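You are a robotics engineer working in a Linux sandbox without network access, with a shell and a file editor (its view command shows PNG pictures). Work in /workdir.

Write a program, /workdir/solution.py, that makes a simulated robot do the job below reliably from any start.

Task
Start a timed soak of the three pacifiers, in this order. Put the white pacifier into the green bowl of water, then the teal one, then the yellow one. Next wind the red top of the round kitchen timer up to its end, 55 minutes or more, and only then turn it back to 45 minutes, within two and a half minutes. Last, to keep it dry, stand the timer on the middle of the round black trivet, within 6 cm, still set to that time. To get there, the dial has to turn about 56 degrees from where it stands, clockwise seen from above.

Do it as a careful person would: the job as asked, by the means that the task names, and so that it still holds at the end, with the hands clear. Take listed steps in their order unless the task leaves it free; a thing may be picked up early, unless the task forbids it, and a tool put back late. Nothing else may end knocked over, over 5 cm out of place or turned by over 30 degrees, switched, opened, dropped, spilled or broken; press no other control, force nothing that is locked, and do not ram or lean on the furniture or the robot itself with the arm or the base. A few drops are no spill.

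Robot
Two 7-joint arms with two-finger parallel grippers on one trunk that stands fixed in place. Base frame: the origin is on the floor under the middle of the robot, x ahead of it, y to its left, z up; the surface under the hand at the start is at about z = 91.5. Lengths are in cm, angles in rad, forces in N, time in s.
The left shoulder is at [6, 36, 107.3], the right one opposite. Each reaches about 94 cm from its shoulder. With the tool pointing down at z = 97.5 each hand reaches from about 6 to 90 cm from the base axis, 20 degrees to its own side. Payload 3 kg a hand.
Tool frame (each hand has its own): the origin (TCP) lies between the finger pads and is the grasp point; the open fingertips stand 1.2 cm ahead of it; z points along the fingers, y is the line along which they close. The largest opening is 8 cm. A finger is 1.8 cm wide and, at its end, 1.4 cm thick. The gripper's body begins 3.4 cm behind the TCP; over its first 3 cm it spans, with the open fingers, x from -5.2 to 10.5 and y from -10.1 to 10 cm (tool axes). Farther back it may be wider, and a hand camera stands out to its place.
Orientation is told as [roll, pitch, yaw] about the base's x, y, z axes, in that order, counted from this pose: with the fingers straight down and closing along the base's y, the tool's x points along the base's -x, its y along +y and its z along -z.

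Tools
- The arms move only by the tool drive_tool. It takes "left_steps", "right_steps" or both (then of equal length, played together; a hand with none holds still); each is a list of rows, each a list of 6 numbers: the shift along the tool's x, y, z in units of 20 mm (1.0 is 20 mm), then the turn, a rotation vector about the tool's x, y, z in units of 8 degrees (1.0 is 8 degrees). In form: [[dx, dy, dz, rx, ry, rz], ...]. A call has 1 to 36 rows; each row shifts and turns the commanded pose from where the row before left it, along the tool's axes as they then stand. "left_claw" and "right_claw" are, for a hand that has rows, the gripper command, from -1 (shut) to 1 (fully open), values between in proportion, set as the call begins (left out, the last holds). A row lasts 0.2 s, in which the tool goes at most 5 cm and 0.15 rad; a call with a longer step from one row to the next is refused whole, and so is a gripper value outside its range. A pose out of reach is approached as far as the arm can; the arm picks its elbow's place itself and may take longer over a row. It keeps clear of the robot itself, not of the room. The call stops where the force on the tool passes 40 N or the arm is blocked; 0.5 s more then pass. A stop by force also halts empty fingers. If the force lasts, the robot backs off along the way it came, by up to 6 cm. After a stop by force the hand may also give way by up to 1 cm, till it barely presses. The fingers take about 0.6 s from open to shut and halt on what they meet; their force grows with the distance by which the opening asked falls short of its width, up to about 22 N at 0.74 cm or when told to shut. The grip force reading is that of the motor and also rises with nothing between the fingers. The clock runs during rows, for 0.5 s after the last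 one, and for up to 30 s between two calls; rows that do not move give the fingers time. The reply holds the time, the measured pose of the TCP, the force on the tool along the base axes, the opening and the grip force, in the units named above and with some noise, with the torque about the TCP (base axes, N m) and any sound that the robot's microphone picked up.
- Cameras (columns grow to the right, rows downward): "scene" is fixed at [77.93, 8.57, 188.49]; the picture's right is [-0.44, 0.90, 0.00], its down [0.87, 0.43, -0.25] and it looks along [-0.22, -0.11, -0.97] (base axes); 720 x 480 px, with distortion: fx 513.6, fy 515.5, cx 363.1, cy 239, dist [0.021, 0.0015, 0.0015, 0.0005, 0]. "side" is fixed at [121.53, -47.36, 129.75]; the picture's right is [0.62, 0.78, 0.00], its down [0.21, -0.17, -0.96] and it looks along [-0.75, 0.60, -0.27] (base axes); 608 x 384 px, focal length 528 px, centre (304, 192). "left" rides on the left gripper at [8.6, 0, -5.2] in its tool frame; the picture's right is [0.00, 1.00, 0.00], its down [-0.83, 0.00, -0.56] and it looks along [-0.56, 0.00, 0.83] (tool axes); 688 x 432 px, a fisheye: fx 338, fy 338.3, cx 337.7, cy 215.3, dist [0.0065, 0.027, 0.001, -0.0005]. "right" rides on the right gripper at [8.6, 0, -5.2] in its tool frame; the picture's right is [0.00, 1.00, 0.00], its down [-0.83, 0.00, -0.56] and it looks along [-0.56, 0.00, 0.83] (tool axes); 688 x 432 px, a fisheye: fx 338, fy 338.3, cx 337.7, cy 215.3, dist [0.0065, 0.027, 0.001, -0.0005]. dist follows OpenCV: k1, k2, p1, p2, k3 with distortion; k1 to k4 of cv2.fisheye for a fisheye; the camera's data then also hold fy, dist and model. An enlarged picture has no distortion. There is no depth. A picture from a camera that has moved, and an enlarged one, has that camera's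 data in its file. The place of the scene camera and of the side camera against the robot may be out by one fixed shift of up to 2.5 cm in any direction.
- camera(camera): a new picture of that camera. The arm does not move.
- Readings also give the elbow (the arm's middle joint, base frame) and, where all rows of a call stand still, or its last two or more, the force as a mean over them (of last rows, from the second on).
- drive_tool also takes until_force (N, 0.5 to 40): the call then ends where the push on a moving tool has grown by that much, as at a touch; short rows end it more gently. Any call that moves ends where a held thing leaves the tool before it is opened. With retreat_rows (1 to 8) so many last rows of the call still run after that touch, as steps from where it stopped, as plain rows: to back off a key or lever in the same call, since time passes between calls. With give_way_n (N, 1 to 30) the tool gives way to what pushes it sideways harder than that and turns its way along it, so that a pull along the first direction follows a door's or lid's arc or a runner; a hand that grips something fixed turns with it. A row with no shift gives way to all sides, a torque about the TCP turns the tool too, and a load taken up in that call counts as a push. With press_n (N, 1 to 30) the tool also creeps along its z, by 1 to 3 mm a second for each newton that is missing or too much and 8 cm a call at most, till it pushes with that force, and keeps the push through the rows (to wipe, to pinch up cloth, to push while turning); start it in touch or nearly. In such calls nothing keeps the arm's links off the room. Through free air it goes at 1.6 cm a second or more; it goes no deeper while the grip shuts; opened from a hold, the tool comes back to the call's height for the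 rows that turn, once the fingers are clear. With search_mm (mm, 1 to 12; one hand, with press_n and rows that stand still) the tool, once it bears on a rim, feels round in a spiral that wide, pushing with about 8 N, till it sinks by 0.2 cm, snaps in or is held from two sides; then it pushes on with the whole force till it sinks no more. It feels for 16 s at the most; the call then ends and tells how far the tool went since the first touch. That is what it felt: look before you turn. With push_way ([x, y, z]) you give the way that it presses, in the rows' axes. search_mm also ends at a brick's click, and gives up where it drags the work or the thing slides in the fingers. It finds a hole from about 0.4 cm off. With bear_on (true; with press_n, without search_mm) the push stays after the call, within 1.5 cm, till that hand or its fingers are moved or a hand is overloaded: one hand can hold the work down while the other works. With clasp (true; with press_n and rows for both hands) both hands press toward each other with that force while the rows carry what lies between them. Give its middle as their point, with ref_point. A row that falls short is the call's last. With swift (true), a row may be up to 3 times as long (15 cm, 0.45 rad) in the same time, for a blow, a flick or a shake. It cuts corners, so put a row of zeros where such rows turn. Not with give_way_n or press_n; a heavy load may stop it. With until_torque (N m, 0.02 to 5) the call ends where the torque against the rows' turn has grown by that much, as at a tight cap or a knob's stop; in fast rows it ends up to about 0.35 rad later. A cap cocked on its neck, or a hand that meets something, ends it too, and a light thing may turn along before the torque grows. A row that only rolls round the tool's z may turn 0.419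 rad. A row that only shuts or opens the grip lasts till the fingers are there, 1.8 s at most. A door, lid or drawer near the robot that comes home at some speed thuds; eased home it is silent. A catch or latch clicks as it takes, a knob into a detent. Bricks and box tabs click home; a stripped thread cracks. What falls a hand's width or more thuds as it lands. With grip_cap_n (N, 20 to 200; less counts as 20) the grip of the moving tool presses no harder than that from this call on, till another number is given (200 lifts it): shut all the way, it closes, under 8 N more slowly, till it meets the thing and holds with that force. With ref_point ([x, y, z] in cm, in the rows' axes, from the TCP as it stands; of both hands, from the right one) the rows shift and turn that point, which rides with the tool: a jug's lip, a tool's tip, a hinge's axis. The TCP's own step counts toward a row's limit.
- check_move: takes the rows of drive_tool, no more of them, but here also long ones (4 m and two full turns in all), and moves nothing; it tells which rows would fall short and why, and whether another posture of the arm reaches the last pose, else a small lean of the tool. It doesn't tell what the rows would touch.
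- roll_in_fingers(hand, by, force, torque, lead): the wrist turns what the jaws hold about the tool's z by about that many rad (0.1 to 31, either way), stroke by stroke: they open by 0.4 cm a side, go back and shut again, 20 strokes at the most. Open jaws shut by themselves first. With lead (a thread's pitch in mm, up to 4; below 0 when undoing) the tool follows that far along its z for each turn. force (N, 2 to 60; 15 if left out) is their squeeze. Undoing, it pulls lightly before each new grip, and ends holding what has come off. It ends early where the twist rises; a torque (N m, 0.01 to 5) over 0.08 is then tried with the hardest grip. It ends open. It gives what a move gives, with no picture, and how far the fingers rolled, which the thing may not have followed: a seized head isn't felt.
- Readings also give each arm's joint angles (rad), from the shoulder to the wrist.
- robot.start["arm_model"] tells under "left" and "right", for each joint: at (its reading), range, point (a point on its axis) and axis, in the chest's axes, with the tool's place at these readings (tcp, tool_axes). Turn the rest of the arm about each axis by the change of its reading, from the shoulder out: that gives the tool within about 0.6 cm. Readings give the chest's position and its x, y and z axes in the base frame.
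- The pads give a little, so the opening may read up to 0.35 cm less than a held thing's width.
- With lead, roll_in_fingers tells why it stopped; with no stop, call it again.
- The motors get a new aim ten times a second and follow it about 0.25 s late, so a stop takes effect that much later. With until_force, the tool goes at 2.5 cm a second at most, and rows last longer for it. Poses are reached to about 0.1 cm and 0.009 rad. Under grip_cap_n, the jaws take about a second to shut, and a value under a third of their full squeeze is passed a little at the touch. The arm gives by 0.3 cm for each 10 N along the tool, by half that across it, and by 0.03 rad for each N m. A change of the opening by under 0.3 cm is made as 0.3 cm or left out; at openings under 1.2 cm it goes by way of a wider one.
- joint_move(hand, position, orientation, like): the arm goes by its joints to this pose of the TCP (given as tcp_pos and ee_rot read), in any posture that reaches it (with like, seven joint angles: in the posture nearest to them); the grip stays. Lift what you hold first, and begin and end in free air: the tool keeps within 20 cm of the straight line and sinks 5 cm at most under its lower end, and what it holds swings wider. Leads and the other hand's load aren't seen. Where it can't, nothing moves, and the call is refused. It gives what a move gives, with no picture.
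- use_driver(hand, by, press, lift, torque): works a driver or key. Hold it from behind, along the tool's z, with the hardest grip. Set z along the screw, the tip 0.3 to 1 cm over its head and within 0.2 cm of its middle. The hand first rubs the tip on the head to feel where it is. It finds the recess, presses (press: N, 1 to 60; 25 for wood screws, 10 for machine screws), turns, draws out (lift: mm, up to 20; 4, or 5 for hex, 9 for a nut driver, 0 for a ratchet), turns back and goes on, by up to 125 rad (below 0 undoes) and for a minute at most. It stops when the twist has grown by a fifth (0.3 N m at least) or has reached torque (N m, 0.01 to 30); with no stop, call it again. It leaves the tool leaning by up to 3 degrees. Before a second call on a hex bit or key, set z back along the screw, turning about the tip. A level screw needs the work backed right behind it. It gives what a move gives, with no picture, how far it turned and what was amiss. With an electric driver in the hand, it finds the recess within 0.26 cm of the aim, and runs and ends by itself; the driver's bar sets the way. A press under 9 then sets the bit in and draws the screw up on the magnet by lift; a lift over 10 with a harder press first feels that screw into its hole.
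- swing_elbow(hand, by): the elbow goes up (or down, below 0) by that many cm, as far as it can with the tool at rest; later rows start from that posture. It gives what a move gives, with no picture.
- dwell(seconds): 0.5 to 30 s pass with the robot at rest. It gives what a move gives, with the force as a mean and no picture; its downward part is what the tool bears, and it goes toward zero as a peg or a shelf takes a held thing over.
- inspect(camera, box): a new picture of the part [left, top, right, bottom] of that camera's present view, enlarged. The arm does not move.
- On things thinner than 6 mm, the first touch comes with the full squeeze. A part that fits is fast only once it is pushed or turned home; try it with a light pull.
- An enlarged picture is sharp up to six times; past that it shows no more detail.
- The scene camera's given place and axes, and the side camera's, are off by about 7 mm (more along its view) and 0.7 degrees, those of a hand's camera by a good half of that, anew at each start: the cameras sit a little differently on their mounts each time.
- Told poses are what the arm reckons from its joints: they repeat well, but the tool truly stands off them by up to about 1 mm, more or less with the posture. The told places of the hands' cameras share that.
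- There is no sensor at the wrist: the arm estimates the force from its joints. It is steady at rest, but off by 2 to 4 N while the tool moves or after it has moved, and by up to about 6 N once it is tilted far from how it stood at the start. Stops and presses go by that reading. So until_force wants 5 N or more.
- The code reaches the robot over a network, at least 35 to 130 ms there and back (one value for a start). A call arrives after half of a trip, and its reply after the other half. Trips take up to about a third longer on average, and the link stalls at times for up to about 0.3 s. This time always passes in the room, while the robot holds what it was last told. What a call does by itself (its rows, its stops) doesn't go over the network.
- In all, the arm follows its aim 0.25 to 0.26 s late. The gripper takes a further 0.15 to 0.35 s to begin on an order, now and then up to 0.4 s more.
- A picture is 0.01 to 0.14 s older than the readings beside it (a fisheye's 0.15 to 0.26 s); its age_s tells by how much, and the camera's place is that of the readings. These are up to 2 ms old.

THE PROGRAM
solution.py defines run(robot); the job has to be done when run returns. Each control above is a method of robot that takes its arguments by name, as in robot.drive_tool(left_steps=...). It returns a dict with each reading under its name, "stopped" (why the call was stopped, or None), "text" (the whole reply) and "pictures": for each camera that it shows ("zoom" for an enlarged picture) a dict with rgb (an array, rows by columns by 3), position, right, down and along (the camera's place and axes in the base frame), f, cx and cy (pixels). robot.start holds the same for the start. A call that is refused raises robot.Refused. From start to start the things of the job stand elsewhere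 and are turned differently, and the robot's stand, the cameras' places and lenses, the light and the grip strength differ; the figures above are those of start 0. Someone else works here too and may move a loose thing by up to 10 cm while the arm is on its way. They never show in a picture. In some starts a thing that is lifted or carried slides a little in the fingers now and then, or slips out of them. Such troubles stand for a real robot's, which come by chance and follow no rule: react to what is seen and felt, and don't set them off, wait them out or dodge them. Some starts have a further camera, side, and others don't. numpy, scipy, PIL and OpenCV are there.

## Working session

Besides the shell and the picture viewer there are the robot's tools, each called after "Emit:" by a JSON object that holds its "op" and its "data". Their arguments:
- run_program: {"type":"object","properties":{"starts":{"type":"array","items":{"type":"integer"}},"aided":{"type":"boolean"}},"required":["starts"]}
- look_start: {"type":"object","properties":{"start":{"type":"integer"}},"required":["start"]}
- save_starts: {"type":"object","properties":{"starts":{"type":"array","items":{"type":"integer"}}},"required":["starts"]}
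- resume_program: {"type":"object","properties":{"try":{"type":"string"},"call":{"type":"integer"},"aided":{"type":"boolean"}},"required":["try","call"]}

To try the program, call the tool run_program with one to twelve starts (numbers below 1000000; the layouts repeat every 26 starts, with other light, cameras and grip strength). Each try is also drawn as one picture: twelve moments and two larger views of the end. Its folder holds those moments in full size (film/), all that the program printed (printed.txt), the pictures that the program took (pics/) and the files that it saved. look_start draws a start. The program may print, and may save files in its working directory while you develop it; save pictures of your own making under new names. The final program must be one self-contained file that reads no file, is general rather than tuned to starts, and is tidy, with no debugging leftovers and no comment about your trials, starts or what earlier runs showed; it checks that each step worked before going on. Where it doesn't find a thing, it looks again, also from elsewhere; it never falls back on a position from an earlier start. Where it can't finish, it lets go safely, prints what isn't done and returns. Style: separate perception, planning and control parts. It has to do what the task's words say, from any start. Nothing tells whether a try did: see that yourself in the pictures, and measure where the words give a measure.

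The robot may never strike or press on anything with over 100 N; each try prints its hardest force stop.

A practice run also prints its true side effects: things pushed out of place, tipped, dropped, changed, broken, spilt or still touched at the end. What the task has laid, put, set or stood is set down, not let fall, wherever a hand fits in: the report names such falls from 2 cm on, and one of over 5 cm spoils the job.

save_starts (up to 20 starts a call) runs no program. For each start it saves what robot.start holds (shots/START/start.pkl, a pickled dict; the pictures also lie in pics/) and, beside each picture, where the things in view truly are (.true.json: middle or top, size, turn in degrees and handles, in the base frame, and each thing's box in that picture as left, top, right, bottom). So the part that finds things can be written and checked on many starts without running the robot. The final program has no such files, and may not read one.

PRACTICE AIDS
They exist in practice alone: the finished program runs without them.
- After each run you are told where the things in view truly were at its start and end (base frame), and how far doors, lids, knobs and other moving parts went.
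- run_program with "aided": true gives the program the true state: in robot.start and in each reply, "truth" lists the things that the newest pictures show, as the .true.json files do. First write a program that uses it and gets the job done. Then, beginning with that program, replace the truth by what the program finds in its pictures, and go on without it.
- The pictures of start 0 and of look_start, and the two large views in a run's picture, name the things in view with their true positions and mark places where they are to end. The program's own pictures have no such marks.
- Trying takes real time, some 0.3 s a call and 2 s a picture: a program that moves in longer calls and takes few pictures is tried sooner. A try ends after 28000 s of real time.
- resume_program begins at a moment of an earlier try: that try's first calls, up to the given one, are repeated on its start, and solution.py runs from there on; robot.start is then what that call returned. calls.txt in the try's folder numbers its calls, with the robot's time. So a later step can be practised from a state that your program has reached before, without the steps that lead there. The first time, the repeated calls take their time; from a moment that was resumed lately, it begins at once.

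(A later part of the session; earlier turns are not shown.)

View /workdir/dev/m1.png

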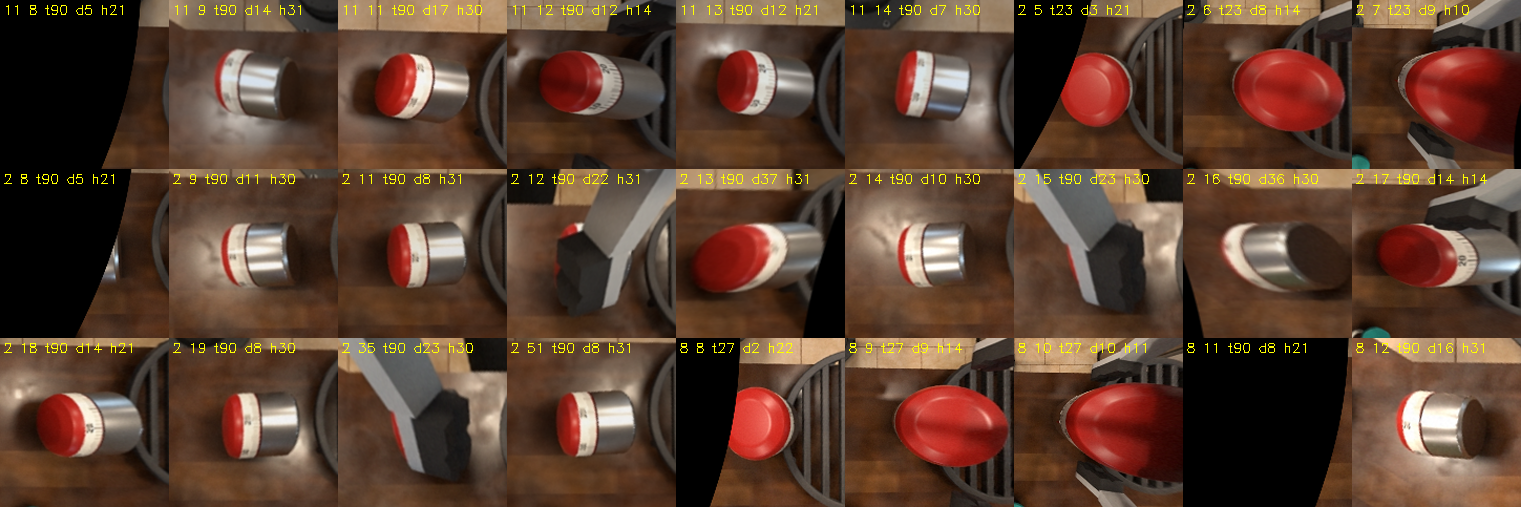

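```bash
cd /workdir; cat build.sh; wc -l src/*.py; cat src/p0_head.py src/p1_percep.py
```

```text
#!/bin/sh
cd /workdir/src; cat p0_head.py p1_percep.py p2_plan.py p3_ctrl.py "$@" > ../solution.py; cd ..; python3 -m py_compile solution.py; rm -rf __pycache__; wc -l solution.py
   28 src/dev_drop.py
   23 src/dev_drop2.py
   12 src/dev_hand.py
   50 src/dev_tail.py
   45 src/p0_head.py
  379 src/p1_percep.py
  240 src/p2_plan.py
  565 src/p3_ctrl.py
 1342 total
"""Soak three pacifiers in the bowl, set the kitchen timer and stand it on the trivet.

Lengths are in cm, angles in rad unless named otherwise, places in the robot's base frame.
"""
from collections import namedtuple

import cv2
import numpy as np
from scipy.ndimage import map_coordinates
from scipy.spatial.transform import Rotation

# Shapes of the things; heights count from what they stand on.
COUNTER = 91.5
BULB_RADIUS, BULB_HEIGHT, MIDDLE_HEIGHT = 0.8, 3.3, 1.7  # of a pacifier
BOWL_RADIUS, BOWL_HEIGHT = 7.5, 5.6
TRIVET_RADIUS, TRIVET_HEIGHT = 9.0, 1.8
TIMER_RADIUS, TIMER_HEIGHT = 3.1, 6.2
CAP_PROFILE = ((3.1, 5.0), (3.1, 5.3), (2.6, 5.95), (1.9, 6.2))  # (radius, height) of the red top
COLOURS = ("white", "teal", "yellow")

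UP = np.array([0.0, 0.0, 1.0])


def at_height(place, z):
    return np.array([place[0], place[1], z], float)


def apart(a, b):
    """Distance between two places, seen from above."""
    return float(np.hypot(a[0] - b[0], a[1] - b[1]))


def heading(angle):
    """Level unit vectors for one or more angles about z."""
    return np.stack([np.cos(angle), np.sin(angle), np.zeros_like(angle)], -1)


def capped(vector, length):
    return vector * length / max(np.linalg.norm(vector), length)


def wrap(angle):
    return (angle + np.pi) % (2 * np.pi) - np.pi


# ---------------------------------------------------------------------------
# Perception
# ---------------------------------------------------------------------------

# For each thing, the score from which a find counts and the one from which it is sure.
SCORES = {"white": (0.48, 0.72), "teal": (0.32, 0.55), "yellow": (0.32, 0.55),
          "bowl": (0.25, 0.4), "trivet": (0.25, 0.5), "timer": (0.25, 0.6)}
CLUTTER_STEP = 0.15  # between the points that cover what lies in the bowl


class View:
    """A picture with the model of the camera that took it."""

    def __init__(self, picture, shift=0.0):
        self.rgb = np.asarray(picture["rgb"], np.float32) / 255
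        self.origin = np.array(picture["position"], float) + shift
        self.axes = np.array([picture["right"], picture["down"], picture["along"]], float)
        self.focal = np.array([picture["f"], picture.get("fy", picture["f"])], float)
        self.centre = np.array([picture["cx"], picture["cy"]], float)
        self.fisheye = picture.get("model") == "fisheye"
        self.dist = np.append(picture.get("dist", ()), np.zeros(5))[:5]
        self.level = 1.2 * float(np.percentile(self.rgb.max(2), 25))

    def project(self, points):
        """Pixels (column, row) of points in the base frame."""
        x, y, z = np.moveaxis((points - self.origin) @ self.axes.T, -1, 0)
        if self.fisheye:
            off = np.hypot(x, y) + 1e-9
            angle = np.arctan2(off, z)
            gain = angle * np.polyval(np.append(self.dist[3::-1], 1), angle ** 2) / off
            x, y = x * gain, y * gain
        else:
            k1, k2, p1, p2, k3 = self.dist
            x, y = x / np.maximum(z, 1e-3), y / np.maximum(z, 1e-3)
            r2 = np.minimum(x * x + y * y, 2.0)
            gain = 1 + r2 * (k1 + r2 * (k2 + r2 * k3))
            x, y = (x * gain + 2 * p1 * x * y + p2 * (r2 + 2 * x * x),
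                    y * gain + 2 * p2 * x * y + p1 * (r2 + 2 * y * y))
        return np.stack([x, y], -1) * self.focal + self.centre

    def sample(self, points):
        """The picture's colours at a grid of points; black outside the picture."""
        return cv2.remap(self.rgb, self.project(points).astype(np.float32), None, cv2.INTER_LINEAR)

    def through(self, point, z):
        """Where the line of sight through a point meets the height z."""
        ray = point - self.origin
        return self.origin + ray * (z - self.origin[2]) / ray[2]


def grid(centre, half, step, normal=UP):
    """A square of points round a centre, in the plane across the normal."""
    first = np.cross([0.0, 1.0, 0.0], normal)
    first /= np.linalg.norm(first)
    second = np.cross(normal, first) / np.linalg.norm(normal)
    ticks = np.arange(-round(half / step), round(half / step) + 1) * step
    return centre + ticks[:, None, None] * first + ticks[None, :, None] * second


def above(value, limit, softness):
    """A soft comparison, from 0 (well under the limit) to 1 (well over it)."""
    return np.clip((value - limit) / softness + 0.5, 0, 1)


def tint(rgb, name, level):
    """How well each pixel has a material's colour; level is the counter's brightness."""
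    hue, sat, val = cv2.split(cv2.cvtColor(rgb, cv2.COLOR_RGB2HSV))

    def hues(middle, half, softness):
        return above(half, np.abs((hue - middle + 180) % 360 - 180), softness)

    rules = {
        "teat": lambda: (hues(40, 12, 4) * above(sat, 0.38, 0.12) * above(val, level, 0.12)
                         * (1 - above(hue, 40, 3) * above(sat, 0.72, 0.08))),
        "yellow": lambda: hues(52, 13, 4) * above(sat, 0.33, 0.1) * above(val, level, 0.12),
        "teal": lambda: hues(172, 26, 8) * above(sat, 0.25, 0.1) * above(val, 0.15, 0.1),
        "white": lambda: above(0.3, sat, 0.1) * above(val, 1.1 * level, 0.12),
        "green": lambda: hues(110, 42, 12) * above(sat, 0.22, 0.12) * above(val, 0.12, 0.1),
        "cream": lambda: above(0.38, sat, 0.1) * above(val, level, 0.12) * hues(40, 45, 20).clip(sat < 0.15),
        "red": lambda: hues(0, 12, 4) * above(sat, 0.35, 0.15) * above(val, 0.2, 0.1),
        "iron": lambda: above(0.27, sat, 0.12) * above(0.55, val, 0.2) * above(val, 0.03, 0.03),
    }
    return rules[name]().astype(np.float32)


def ring_mean(layer, inner, outer, step):
    """Mean of a layer over a ring (or disc) round each of its cells."""
    ticks = np.arange(-np.ceil(outer / step), np.ceil(outer / step) + 1) * step
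    radius = np.hypot(*np.meshgrid(ticks, ticks))
    kernel = above(outer, radius, step) * (above(radius, inner, step) if inner else 1)
    return cv2.filter2D(layer, -1, (kernel / kernel.sum()).astype(np.float32), borderType=cv2.BORDER_CONSTANT)


def ring_votes(step, *rings):
    """Round each cell, the share of directions in which every (layer, radius) holds."""
    rows, cols = rings[0][0].shape
    pad = int(max(radius for _, radius in rings) / step) + 2
    padded = [(np.pad(layer, pad), radius) for layer, radius in rings]
    ways = heading(np.linspace(0, 2 * np.pi, 60, endpoint=False))[:, :2]
    votes = np.zeros((rows, cols), np.float32)
    for way in ways:
        vote = 1
        for layer, radius in padded:
            i, j = pad + np.round(way * radius / step).astype(int)
            vote = vote * layer[i:i + rows, j:j + cols]
        votes += vote
    return votes / len(ways)


def peaks(score, points, least, spacing, most=6):
    """The best separate places of a score map, as (point, score), best first."""
    score, found = score.copy(), []
    while len(found) < most and score.max() >= least:
        top = np.unravel_index(score.argmax(), score.shape)
        near = np.linalg.norm(points - points[top], axis=-1) < spacing
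        weight = np.maximum(score[near] - 0.85 * score[top], 0)
        found.append((weight @ points[near] / weight.sum(), float(score[top])))
        score[near] = 0
    return found


def best_shift(rate, stages, weights):
    """Coarse-to-fine search for the shift that is rated best; stages are (span, count, edge width)."""
    best = np.zeros(3)
    for span, count, width in stages:
        ticks = [np.linspace(-span, span, count) * w if w else [0.0] for w in weights]
        shifts = best + np.stack(np.meshgrid(*ticks), -1).reshape(-1, 3)
        rates = rate(shifts, width)
        best = shifts[rates.argmax()]
    return best, float(rates.max())


def read_at(layer, pixels):
    return map_coordinates(layer, [pixels[..., 1], pixels[..., 0]], order=1, mode="nearest")


# Edges on a finger's camera side as (outward from the pad, along the tool): ends, normal,
# and whether the normal is known to point from the dark pad to the light finger.
FINGER_EDGES = (((0.85, 0.85), (0.85, -0.45), (1, 0), True),
                ((0.70, -0.68), (0.05, -1.24), (0.65, -0.76), True),
                ((0.95, 1.1), (1.25, 1.1), (0, 1), False),
                ((0.1, 1.1), (0.7, 1.1), (0, 1), False),
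                ((1.36, 0.85), (1.36, -0.4), (1, 0), False))


def mount_error(view, tcp, tool, opening):
    """How far a hand camera sits from its told place (tool axes), from where it sees the fingers."""
    points, normals, signed = [], [], []
    for first, last, normal, known in FINGER_EDGES:
        for out, along in np.linspace(first, last, int(apart(first, last) / 0.15)):
            for side in (-1, 1):
                points.append(tcp + tool @ [0.9, side * (opening / 2 + out), along])
                normals.append(tool @ [0, side * normal[0], normal[1]])
                signed.append(known)
    points, normals = np.array(points), np.array(normals)
    light = np.log(cv2.GaussianBlur(view.rgb.mean(2), (0, 0), 0.8) + 0.05)

    def rate(shifts, width):
        moved = points - (shifts @ view.axes)[:, None]
        step = (read_at(light, view.project(moved + width * normals))
                - read_at(light, view.project(moved - width * normals)))
        return np.where(signed, step, 0.5 * np.abs(step)).mean(1)

    shift, contrast = best_shift(rate, ((1.0, 21, 0.12), (0.15, 9, 0.07), (0.04, 7, 0.06)), (1, 1, 1.6))
    return tool.T @ (shift @ view.axes) if contrast > 0.25 else None


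def find_bowl(view, near, half):
    """The middle of the bowl's rim: a green ring with the cream wall inside it."""
    step = 0.15
    points = grid(at_height(near, COUNTER + BOWL_HEIGHT), half + BOWL_RADIUS, step)
    rgb = view.sample(points)
    votes = ring_votes(step, (tint(rgb, "green", view.level), BOWL_RADIUS - 0.25),
                       (tint(rgb, "cream", view.level), BOWL_RADIUS - 0.9))
    return peaks(votes, points, 0.2, 3.0, 1)


def slatted(view, centre):
    """How strongly the disc round a centre is striped like the trivet's grate."""
    step = 0.2
    points = grid(centre, 12.8, step)
    rgb = view.sample(points)
    inside = (np.linalg.norm(points - centre, axis=-1) < 7.5) & (rgb.max(2) > 0)
    frequency = np.hypot(*np.meshgrid(*[np.fft.fftfreq(len(points), step)] * 2))
    best = 0.0
    for layer in (np.log(rgb.mean(2) + 0.05), tint(rgb, "iron", view.level)):
        detail = (layer - cv2.GaussianBlur(layer, (0, 0), 1.0 / step)) * inside
        spectrum = np.abs(np.fft.fft2(detail))[(frequency > 1 / 2.6) & (frequency < 1 / 1.6)]
        best = max(best, spectrum.max() / np.sqrt((detail ** 2).sum() * inside.sum() + 1e-9))
    return best


def find_trivet(view, near, half):
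    """The middle of the trivet's top: a dark grey ring with slats across it."""
    step = 0.2
    points = grid(at_height(near, COUNTER + TRIVET_HEIGHT), half + TRIVET_RADIUS + 2, step)
    iron = tint(view.sample(points), "iron", view.level)
    votes = ring_votes(step, (iron, TRIVET_RADIUS - 0.45), (1 - 0.7 * iron, TRIVET_RADIUS + 0.7))
    return [(point, score) for point, score in peaks(votes, points, 0.25, 9.0) if slatted(view, point) > 0.33]


def find_cap(view, near, half, floor=COUNTER):
    """Likely places of the timer's foot: a red disc of its size with no red round it."""
    step = 0.2
    points = grid(at_height(near, floor + TIMER_HEIGHT - 0.6), half + 5, step)
    red = tint(view.sample(points), "red", view.level)
    score = ring_mean(red, 0, 2.8, step) - 1.5 * ring_mean(red, 4.0, 5.0, step)
    return [(at_height(p, floor), s) for p, s in peaks(score, points, 0.45, 4.0)]


def fit_cap(view, foot):
    """The timer's foot, refined on the outline of its red top, and the outline's share that fits."""
    ways = heading(np.linspace(0, 2 * np.pi, 90, endpoint=False))
    body = np.concatenate([foot + radius * ways + height * UP for radius, height in CAP_PROFILE])
    hull = cv2.convexHull(view.project(body).astype(np.float32), returnPoints=False)[:, 0]
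    outline, middle = body[hull], foot + 5.5 * UP
    sight = (middle - view.origin) / np.linalg.norm(middle - view.origin)
    normals = outline - middle
    normals -= np.outer(normals @ sight, sight)
    normals /= np.linalg.norm(normals, axis=1, keepdims=True)
    red = cv2.GaussianBlur(tint(view.rgb, "red", view.level), (0, 0), 1.5)

    def rate(shifts, width):
        moved = outline + shifts[:, None]
        return (read_at(red, view.project(moved - width * normals))
                - read_at(red, view.project(moved + width * normals))).mean(1)

    shift, _ = best_shift(rate, ((1.2, 17, 0.3), (0.2, 11, 0.12), (0.04, 5, 0.1)), (1, 1, 0))
    return foot + shift, float(rate(shift[None], 0.25)[0])


Sighting = namedtuple("Sighting", "bulb middle score")


def find_pacifiers(view, colour, points, step):
    """Pacifiers of one colour on a grid of points, best first: a round orange bulb with its shield by it."""
    rgb = view.sample(points)
    shields = {name: tint(rgb, name, view.level) for name in COLOURS}
    teat = tint(rgb, "teat", view.level)
    if colour == "yellow":
        # Glare and tinted light shift both hues, but the teat stays redder than its shield.
        hue = cv2.cvtColor(rgb, cv2.COLOR_RGB2HSV)[..., 0]
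        warm = np.maximum(teat, shields["yellow"])
        usual = ring_mean(hue * warm, 0, 3.0, step) / (ring_mean(warm, 0, 3.0, step) + 1e-3)
        teat = warm * above(np.maximum(usual - 2.5, 37), hue, 3)
    bulb = (ring_mean(teat, 0, 0.9 * BULB_RADIUS, step)
            - ring_mean(teat, 1.15 * BULB_RADIUS, 1.7 * BULB_RADIUS, step))
    area = {name: ring_mean(layer, 1.0, 3.2, step) * np.pi * (3.2 ** 2 - 1) for name, layer in shields.items()}
    body = np.maximum(teat, shields[colour])
    if colour == "white":
        score = ((bulb - ring_mean(teat, 2.4, 3.4, step)) * above(area["white"], 1.5, 2.0)
                 * above(1.5, area["teal"], 1.0) * above(2.5, area["yellow"], 1.5))
    else:
        alone = ring_mean(body, 0, 2.0, step) - 2 * ring_mean(body, 3.8, 4.8, step)
        score = (0.6 * bulb + 0.4 * alone) * above(area[colour], 1.2, 1.6)
    found = []
    for point, value in peaks(score, points, 0.3, 3.0, 3):
        distance = np.linalg.norm(points - point, axis=-1)
        centre, _ = (peaks(bulb * (distance < 1.5), points, 0.05, 1.0, 1) or [(point, 0.0)])[0]
        weight = (body - 0.7 * teat + 1e-9) * (np.linalg.norm(points - centre, axis=-1) < 3.4)
        middle = np.tensordot(weight, points, 2) / weight.sum()
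        found.append(Sighting(view.through(centre, COUNTER + BULB_HEIGHT),
                              view.through(middle, COUNTER + MIDDLE_HEIGHT), value))
    return found


def sight_pacifier(view, colour, near, within):
    """A close look for the pacifier whose bulb is expected near a place."""
    step = 0.07
    points = grid(near, within + 4, step, view.origin - near)
    for seen in find_pacifiers(view, colour, points, step):
        if np.linalg.norm(seen.bulb - near) < within and seen.score > SCORES[colour][0]:
            return seen
    return None


def bowl_holds(view, bowl, colour):
    """Whether a pacifier of that colour shows in the bowl; the white one is told by its teat."""
    step = 0.1
    points = grid(bowl, BOWL_RADIUS, step)
    rgb = view.sample(points)
    hue, sat, val = cv2.split(cv2.cvtColor(rgb, cv2.COLOR_RGB2HSV))
    layer = {"white": tint(rgb, "teat", view.level) * (sat > 0.42),
             "teal": tint(rgb, "teal", view.level),
             "yellow": (hue > 38) & (hue < 65) & (sat > 0.45) & (val < 0.92)}[colour]
    return layer[np.linalg.norm(points - bowl, axis=-1) < BOWL_RADIUS - 0.9].sum() * step ** 2 > 0.9


def bowl_clutter(view, bowl):
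    """Points, counted from the bowl's middle, that cover what lies in it; told by sharp edges under the water."""
    points = grid(at_height(bowl, COUNTER + 2.5), 6, CLUTTER_STEP)
    offsets = (points - bowl)[..., :2]
    light = np.log(cv2.GaussianBlur(view.sample(points), (0, 0), 1) + 0.05)
    edges = np.hypot(*np.gradient(light, CLUTTER_STEP, axis=(0, 1))).max(2) > 0.3
    edges &= np.linalg.norm(offsets, axis=-1) < 4.4
    return offsets[ring_mean(edges.astype(np.float32), 0, 0.8, CLUTTER_STEP) > 0.3]


def find(view, name, near, half):
    """Likely places of a thing within half of a place, as (place, score), best first."""
    if name in COLOURS:
        step = 0.15
        points = grid(at_height(near, COUNTER + BULB_HEIGHT), half + 4, step)
        return [(seen.bulb, seen.score) for seen in find_pacifiers(view, name, points, step)]
    return {"bowl": find_bowl, "timer": find_cap, "trivet": find_trivet}[name](view, near, half)


SCALE_STEP, SCALE_RISE, SCALE_TOP = 0.5, 0.025, 5.0  # degrees a column, cm a row, the band's upper edge


def scale_pattern():
    """The ink on the dial's band, unrolled counter-clockwise from zero, from its upper edge down."""
    fine = 4
    sheet = np.zeros((round(1.5 / SCALE_RISE) * fine, round(360 / SCALE_STEP) * fine), np.float32)
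    degree, cm = fine / SCALE_STEP, fine / SCALE_RISE
    for minute in range(60):
        length, half = (0.66, 1.0) if minute % 5 == 0 else (0.5, 0.5)
        columns = np.arange(round((6 * minute - half) * degree), round((6 * minute + half) * degree))
        sheet[round((1.38 - length) * cm):round(1.38 * cm), columns] = 0.7
        if minute % 10 == 0:
            text = str(minute)
            for index, digit in enumerate(text):
                glyph = cv2.putText(np.zeros((120, 100), np.uint8), digit, (5, 105), cv2.FONT_HERSHEY_SIMPLEX, 4, 255, 15)
                x, y, w, h = cv2.boundingRect(glyph)
                size = (round(7.0 * degree * w / 70), round(0.54 * cm))
                left = round((6 * minute + 7.4 * (index + 0.5 - len(text) / 2)) * degree - size[0] / 2)
                top = round(0.08 * cm)
                sheet[top:top + size[1], np.arange(left, left + size[0])] = cv2.resize(glyph[y:y + h, x:x + w], size) / 255
    sheet = cv2.resize(sheet, None, fx=1 / fine, fy=1 / fine, interpolation=cv2.INTER_AREA)
    return cv2.GaussianBlur(sheet, (0, 0), 0.9)


Dial = namedtuple("Dial", "minutes mark")


def read_dial(view, foot, expected):
    """The minutes at the base's red mark and the way the mark faces; either is None where it isn't seen.

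    The ticks give the angle and the numbers the tens; the expected range only decides a close call.
    """
    facing = np.arctan2(*(view.origin - foot)[1::-1])
    angles = facing + np.radians(np.arange(-50, 50, SCALE_STEP))

    def unroll(heights):
        return view.sample(foot + TIMER_RADIUS * heading(angles) + heights[..., None] * UP)

    heights = SCALE_TOP + np.arange(0.6, -0.6, -SCALE_RISE)
    green = cv2.GaussianBlur(np.log(unroll(heights[:, None])[..., 1] + 0.05), (0, 0), 2)
    edge = heights[np.gradient(green, axis=0).argmax(0)]
    middle = np.abs(angles - facing) < np.radians(42)
    top = np.polyval(np.polyfit(angles[middle] - facing, edge[middle], 2), angles - facing)

    red, green = unroll(top - np.arange(1.8, 2.5, SCALE_RISE)[:, None]).mean(0).T[:2]
    redness = np.convolve((red - green) / (red + green + 0.03), np.ones(5) / 5, "same")
    peak = redness.argmax()
    flanks = redness[np.clip([peak - 12, peak + 12], 0, len(angles) - 1)]
    if redness[peak] - flanks.max() < 0.15:
        return Dial(None, None)
    weight = np.maximum(redness - (redness[peak] + flanks.max()) / 2, 0) * (np.abs(np.arange(len(angles)) - peak) < 8)
    mark = float(weight @ angles / weight.sum())

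    grey = unroll(top - np.arange(0.08, 1.3, SCALE_RISE)[:, None]).mean(2)[:, middle]
    paper = cv2.GaussianBlur(cv2.dilate(grey, np.ones((15, 21))), (0, 0), 5)
    ink = np.clip(1 - grey / (paper + 1e-3), 0, 0.7)
    pattern = scale_pattern()
    pattern = np.hstack([pattern, pattern])
    whole = cv2.matchTemplate(pattern, ink, cv2.TM_CCOEFF_NORMED).max(0)
    digits = cv2.matchTemplate(pattern[:31], ink[:24], cv2.TM_CCOEFF_NORMED).max(0)
    ten = round(60 / SCALE_STEP)
    starts = whole.argmax() % ten + ten * np.arange(6)
    minutes = (starts * SCALE_STEP + np.degrees(mark - angles[middle][0])) % 360 / 6
    likeness = np.array([digits[max(start - 2, 0):start + 3].max() for start in starts])
    likeness += 0.05 * ((minutes >= expected[0]) & (minutes <= expected[1]))
    second, best = np.argsort(likeness)[-2:]
    if whole.max() < 0.5 or likeness[best] - likeness[second] < 0.02:
        return Dial(None, mark)
    return Dial(float(minutes[best]), mark)
```

```bash
cd /workdir; cat src/p2_plan.py
```

```text
# ---------------------------------------------------------------------------
# Planning
# ---------------------------------------------------------------------------

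DOWN = np.diag([-1.0, 1.0, -1.0])  # the tool's axes with the fingers straight down
SHOULDERS = {"left": np.array([6.0, 36.0, 107.3]), "right": np.array([6.0, -36.0, 107.3])}
YAW_RANGE = {"left": (-3.4, 1.83), "right": (-1.83, 3.4)}  # counted from the way the arm points
EASY_STRETCH, FULL_STRETCH = 70.3, 71.3
LEANS = np.arange(0, 0.81, 0.05)
OUTLINES = {"bowl": (BOWL_RADIUS, BOWL_HEIGHT), "timer": (TIMER_RADIUS, TIMER_HEIGHT),
            "trivet": (TRIVET_RADIUS, TRIVET_HEIGHT), **dict.fromkeys(COLOURS, (2.6, 4.2))}
WORK_MIDDLE = (72.0, 0.0)  # of the part of the counter that the arms reach
SURVEY_PLACES = np.array([(60, -10, 0), (80, -10, 0), (70, -35, 0), (60, 12, 0), (80, 12, 0), (70, 35, 0)], float)

DIAL_GRIP_HEIGHT = 5.0

# Two ways to take a pacifier, with the openings on the way down and just before the touch:
# a standing one is pinched by its bulb, a fallen one is clasped as a whole.
Grip = namedtuple("Grip", "wide snug")
PINCH, CLASP = Grip(4.0, 2.1), Grip(8.0, 5.4)


class Pose(namedtuple("Pose", "hand place yaw lean")):
    """A pose of one hand's TCP. The camera lies opposite to the yaw; a lean raises it."""

    @property
    def axes(self):
        cy, sy, cl, sl = np.cos(self.yaw), np.sin(self.yaw), np.cos(self.lean), np.sin(self.lean)
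        return np.array([[cy * cl, -sy, cy * sl], [sy * cl, cy, sy * sl], [-sl, 0, cl]]) @ DOWN

    @property
    def stretch(self):
        """How far the wrist is from the shoulder."""
        along = self.axes[:, 2]
        wrist = self.place - 20.7 * along - SHOULDERS[self.hand]
        return np.hypot(np.linalg.norm(np.cross(wrist, along)) - 8.8, wrist @ along)

    def shifted(self, by):
        return self._replace(place=self.place + by)

    def at_z(self, z):
        return self._replace(place=at_height(self.place, z))

    def within_reach(self, stretch=EASY_STRETCH):
        """This pose, drawn toward the shoulder as far as is needed to reach it."""
        pose, inward = self, -heading(bearing(self.hand, self.place))
        for _ in range(80):
            if pose.stretch <= stretch:
                break
            pose = pose.shifted((pose.stretch - stretch + 0.02) * inward)
        return pose

    def way_to(self, goal, pace):
        """Poses on the straight way to a goal, pace cm apart; the arm is never stretched out flat."""
        shift, turn, tilt = goal.place - self.place, goal.yaw - self.yaw, goal.lean - self.lean
        count = int(max(np.linalg.norm(shift) / pace, np.hypot(turn, tilt) / 0.13)) + 1
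        return [Pose(self.hand, self.place + share * shift, self.yaw + share * turn, self.lean + share * tilt)
                .within_reach(FULL_STRETCH + 0.1) for share in np.arange(1, count + 1) / count]


def bearing(hand, place):
    return float(np.arctan2(*(place - SHOULDERS[hand])[1::-1]))


def yaw_limits(hand, place):
    return bearing(hand, place) + np.array(YAW_RANGE[hand])


def unwrapped(hand, place, yaw):
    """A yaw, counted from the middle of the wrist's range without a full turn."""
    middle = yaw_limits(hand, place).mean()
    return float(middle + wrap(yaw - middle))


def nearest_yaw(hand, place, wish):
    """The yaw within the wrist's range that is nearest to a wished one."""
    return float(np.clip(unwrapped(hand, place, wish), *yaw_limits(hand, place)))


def outward_yaw(hand, place):
    """The yaw at which a lean lengthens the reach."""
    return nearest_yaw(hand, place, bearing(hand, place) + np.pi)


def nearest_hand(place):
    return min(SHOULDERS, key=lambda hand: apart(SHOULDERS[hand], place))


def reaches_into(hand, bowl):
    return apart(SHOULDERS[hand], bowl) < 88


def in_workspace(place):
    return apart(SHOULDERS[nearest_hand(place)], place) < 97 and place[0] > 45 and abs(place[1]) < 50


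def hand_points(opening):
    """Points on the gripper's underside, on the boxes at its sides and on its fingers, in tool axes."""
    body = [(x, y, -3.4) for x in (-2, 2) for y in np.arange(-10, 10.1, 2)]
    boxes = [(x, y, -4.6) for x in (-5.2, 5, 8, 10.5) for y in (-2, 2)]
    fingers = [(x, side * (opening / 2 + out), z) for x in (-1, 1) for side in (-1, 1)
               for out, z in ((0.2, 1.2), (1.4, 1.2), (1.5, -0.6), (2.6, -2.0))]
    return np.array(body + boxes + fingers)


def crowding(pose, points, things):
    """How deep the hand would come into a margin round the things, taken as upright cylinders."""
    points = pose.place + points @ pose.axes.T
    depth = 0.0
    for name, place in things.items():
        radius, height = OUTLINES[name]
        inside = radius + 0.8 - np.hypot(*(points - place).T[:2])
        depth = max(depth, np.minimum(inside, COUNTER + height + 0.5 - points[:, 2]).max())
    return depth


def strain(pose, lift):
    """A cost for reaching a pose and the one lifted over it; infinite where the arm is too short.

    A lean with a folded arm costs too: it brings tool and forearm into line, where the wrist may flip.
    """
    stretch = max(pose.stretch, pose.shifted(lift * UP).stretch)
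    if stretch > FULL_STRETCH:
        return np.inf
    return 2 * max(stretch - EASY_STRETCH, 0) + 6 * max(pose.lean - (stretch - 35) / 50, 0)


def cheapest(poses, cost):
    """The pose of least cost with that cost; (None, inf) where none is possible."""
    best, least = None, np.inf
    for pose in poses:
        value = cost(pose)
        if value < least:
            best, least = pose, value
    return best, least


def postures(hand, place, leans):
    """Poses at a place over the wrist's range of yaw."""
    low, high = yaw_limits(hand, place)
    return [Pose(hand, place, yaw, lean) for lean in leans for yaw in np.linspace(low, high, 21)]


def plan_grasp(hand, aim, grip, things, missed):
    """How to take a pacifier at its bulb or its middle, by choice with the given hand and not as missed before."""
    points = hand_points(grip.wide)
    if grip == PINCH:
        poses = [pose.shifted(-0.55 * pose.axes[:, 2]) for each in SHOULDERS for pose in postures(each, aim, LEANS)]
    else:
        poses = [pose.at_z(COUNTER + height + 0.6 * abs(pose.lean)) for each in SHOULDERS
                 for pose in postures(each, aim, np.append(LEANS, -0.2)) for height in (1.55, 2.1, 2.6, 3.0)]

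    def cost(pose):
        depth = crowding(pose, points, things)
        return (strain(pose, 7.5) + (2 * depth if depth < 1.0 else np.inf) + 0.6 * pose.place[2]
                + abs(pose.lean - 0.2) + 0.15 * abs(pose.yaw - outward_yaw(pose.hand, aim))
                + 0.4 * (pose.hand != hand) + 6 * (not reaches_into(pose.hand, things["bowl"]))
                + 1.5 * sum(miss.hand == pose.hand and abs(miss.yaw - pose.yaw) < 0.4 for miss in missed))

    return cheapest(poses, cost)[0]


def plan_release(hand, bowl, clutter, blocked, lean, opening):
    """Where to let go in the bowl of what was taken with a lean: off the wall, the clutter and the blocked poses."""
    spots = [at_height(bowl, COUNTER + 4.7) + radius * heading(angle)
             for radius in (0.8, 1.8, 2.5, 3.2) for angle in np.arange(16) * np.pi / 8]

    def cost(pose):
        offset, finger = pose.place - bowl, (opening / 2 + 2.6) * pose.axes[:, 1]
        foot = offset - 2.5 * (pose.lean - lean) * heading(pose.yaw)
        covered = np.sum(np.linalg.norm(clutter - foot[:2], axis=-1) < 2.3) * CLUTTER_STEP ** 2
        span = max(apart(offset, finger), apart(offset, -finger))
        return (strain(pose, 6.5) + abs(pose.lean - lean) + 3 * max(pose.lean - 0.5, 0)
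                + 0.5 * covered + (np.hypot(*foot[:2]) - 2.3) ** 2 + 4 * max(span - 6.4, 0)
                + 1.5 * sum(apart(pose.place, other.place) < 1.5 for other in blocked))

    return cheapest([Pose(hand, spot, outward_yaw(hand, spot), each) for spot in spots for each in LEANS], cost)[0]


def plan_timer_carry(source, target, things, facing):
    """The poses to take the timer and to set it down, with the same hand and lean so that it stays upright.

    It is taken with the camera toward facing; at the target the camera trails over the way just passed.
    """
    points = hand_points(8.0)
    onward = np.arctan2(*(target - source)[1::-1]) if apart(source, target) > 8 else facing + np.pi
    best, least = None, np.inf

    def choose(hand, foot, lean, lift, wish):
        return cheapest(postures(hand, foot + DIAL_GRIP_HEIGHT * UP, [lean]), lambda pose: (
            strain(pose, lift) + 0.02 * pose.stretch + 2 * crowding(pose, points, things)
            + 0.3 * abs(wrap(pose.yaw - wish))))

    for hand in SHOULDERS:
        for lean in LEANS[LEANS < 0.66]:
            take, take_cost = choose(hand, source, lean, 3.5, facing + np.pi)
            put, put_cost = choose(hand, target, lean, 2.0, onward)
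            if take_cost + put_cost + 4 * lean < least:
                best, least = (take, put), take_cost + put_cost + 4 * lean
    return best


def winding_hand(foot, trivet):
    """The hand that reaches the timer's top from straight above, by choice the one nearer to the trivet."""
    hands = [hand for hand in SHOULDERS if Pose(hand, foot + 8 * UP, 0.0, 0.0).stretch < FULL_STRETCH - 0.4]
    return min(hands, key=lambda hand: apart(SHOULDERS[hand], trivet), default=None)


def stroke_yaw(hand, foot, turn, wish):
    """The yaw, near a wished one, from which the wrist has room for a clockwise turn."""
    low, high = yaw_limits(hand, foot)
    return float(np.clip(wish, low + max(turn, 0), high + min(turn, 0)))


def reading_pose(hand, foot, facing, height):
    """A pose with the camera on one side of the timer, looking down on its scale at 45 degrees."""
    yaw = nearest_yaw(hand, foot, facing + np.pi)
    place = foot + (height + 3.6) * heading(facing) + 8.6 * heading(yaw) + height * UP
    return Pose(hand, place, yaw, 0.0).within_reach()


def survey_pose(hand, place):
    """A pose with the camera looking straight down on a place from well above."""
    return Pose(hand, at_height(place, COUNTER + 22), outward_yaw(hand, place), 0.45).within_reach()


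def parking_pose(hand, yaw):
    """A pose beside the work, out of the scene camera's way, with little turning from a yaw."""
    return Pose(hand, SHOULDERS[hand] * [1, 1.06, 1] + [35, 0, 17], float(np.clip(yaw, -1.5, 1.5)), 0.0)


def free_spot(spots, things, usable):
    """Of places where something stood before, the usable one with the most room round it."""
    def room(spot):
        return min(apart(spot, place) - OUTLINES[name][0] for name, place in things.items())

    spots = [at_height(spot, COUNTER) for spot in spots]
    return max((spot for spot in spots if room(spot) > 5 and usable(spot)), key=room, default=None)
```

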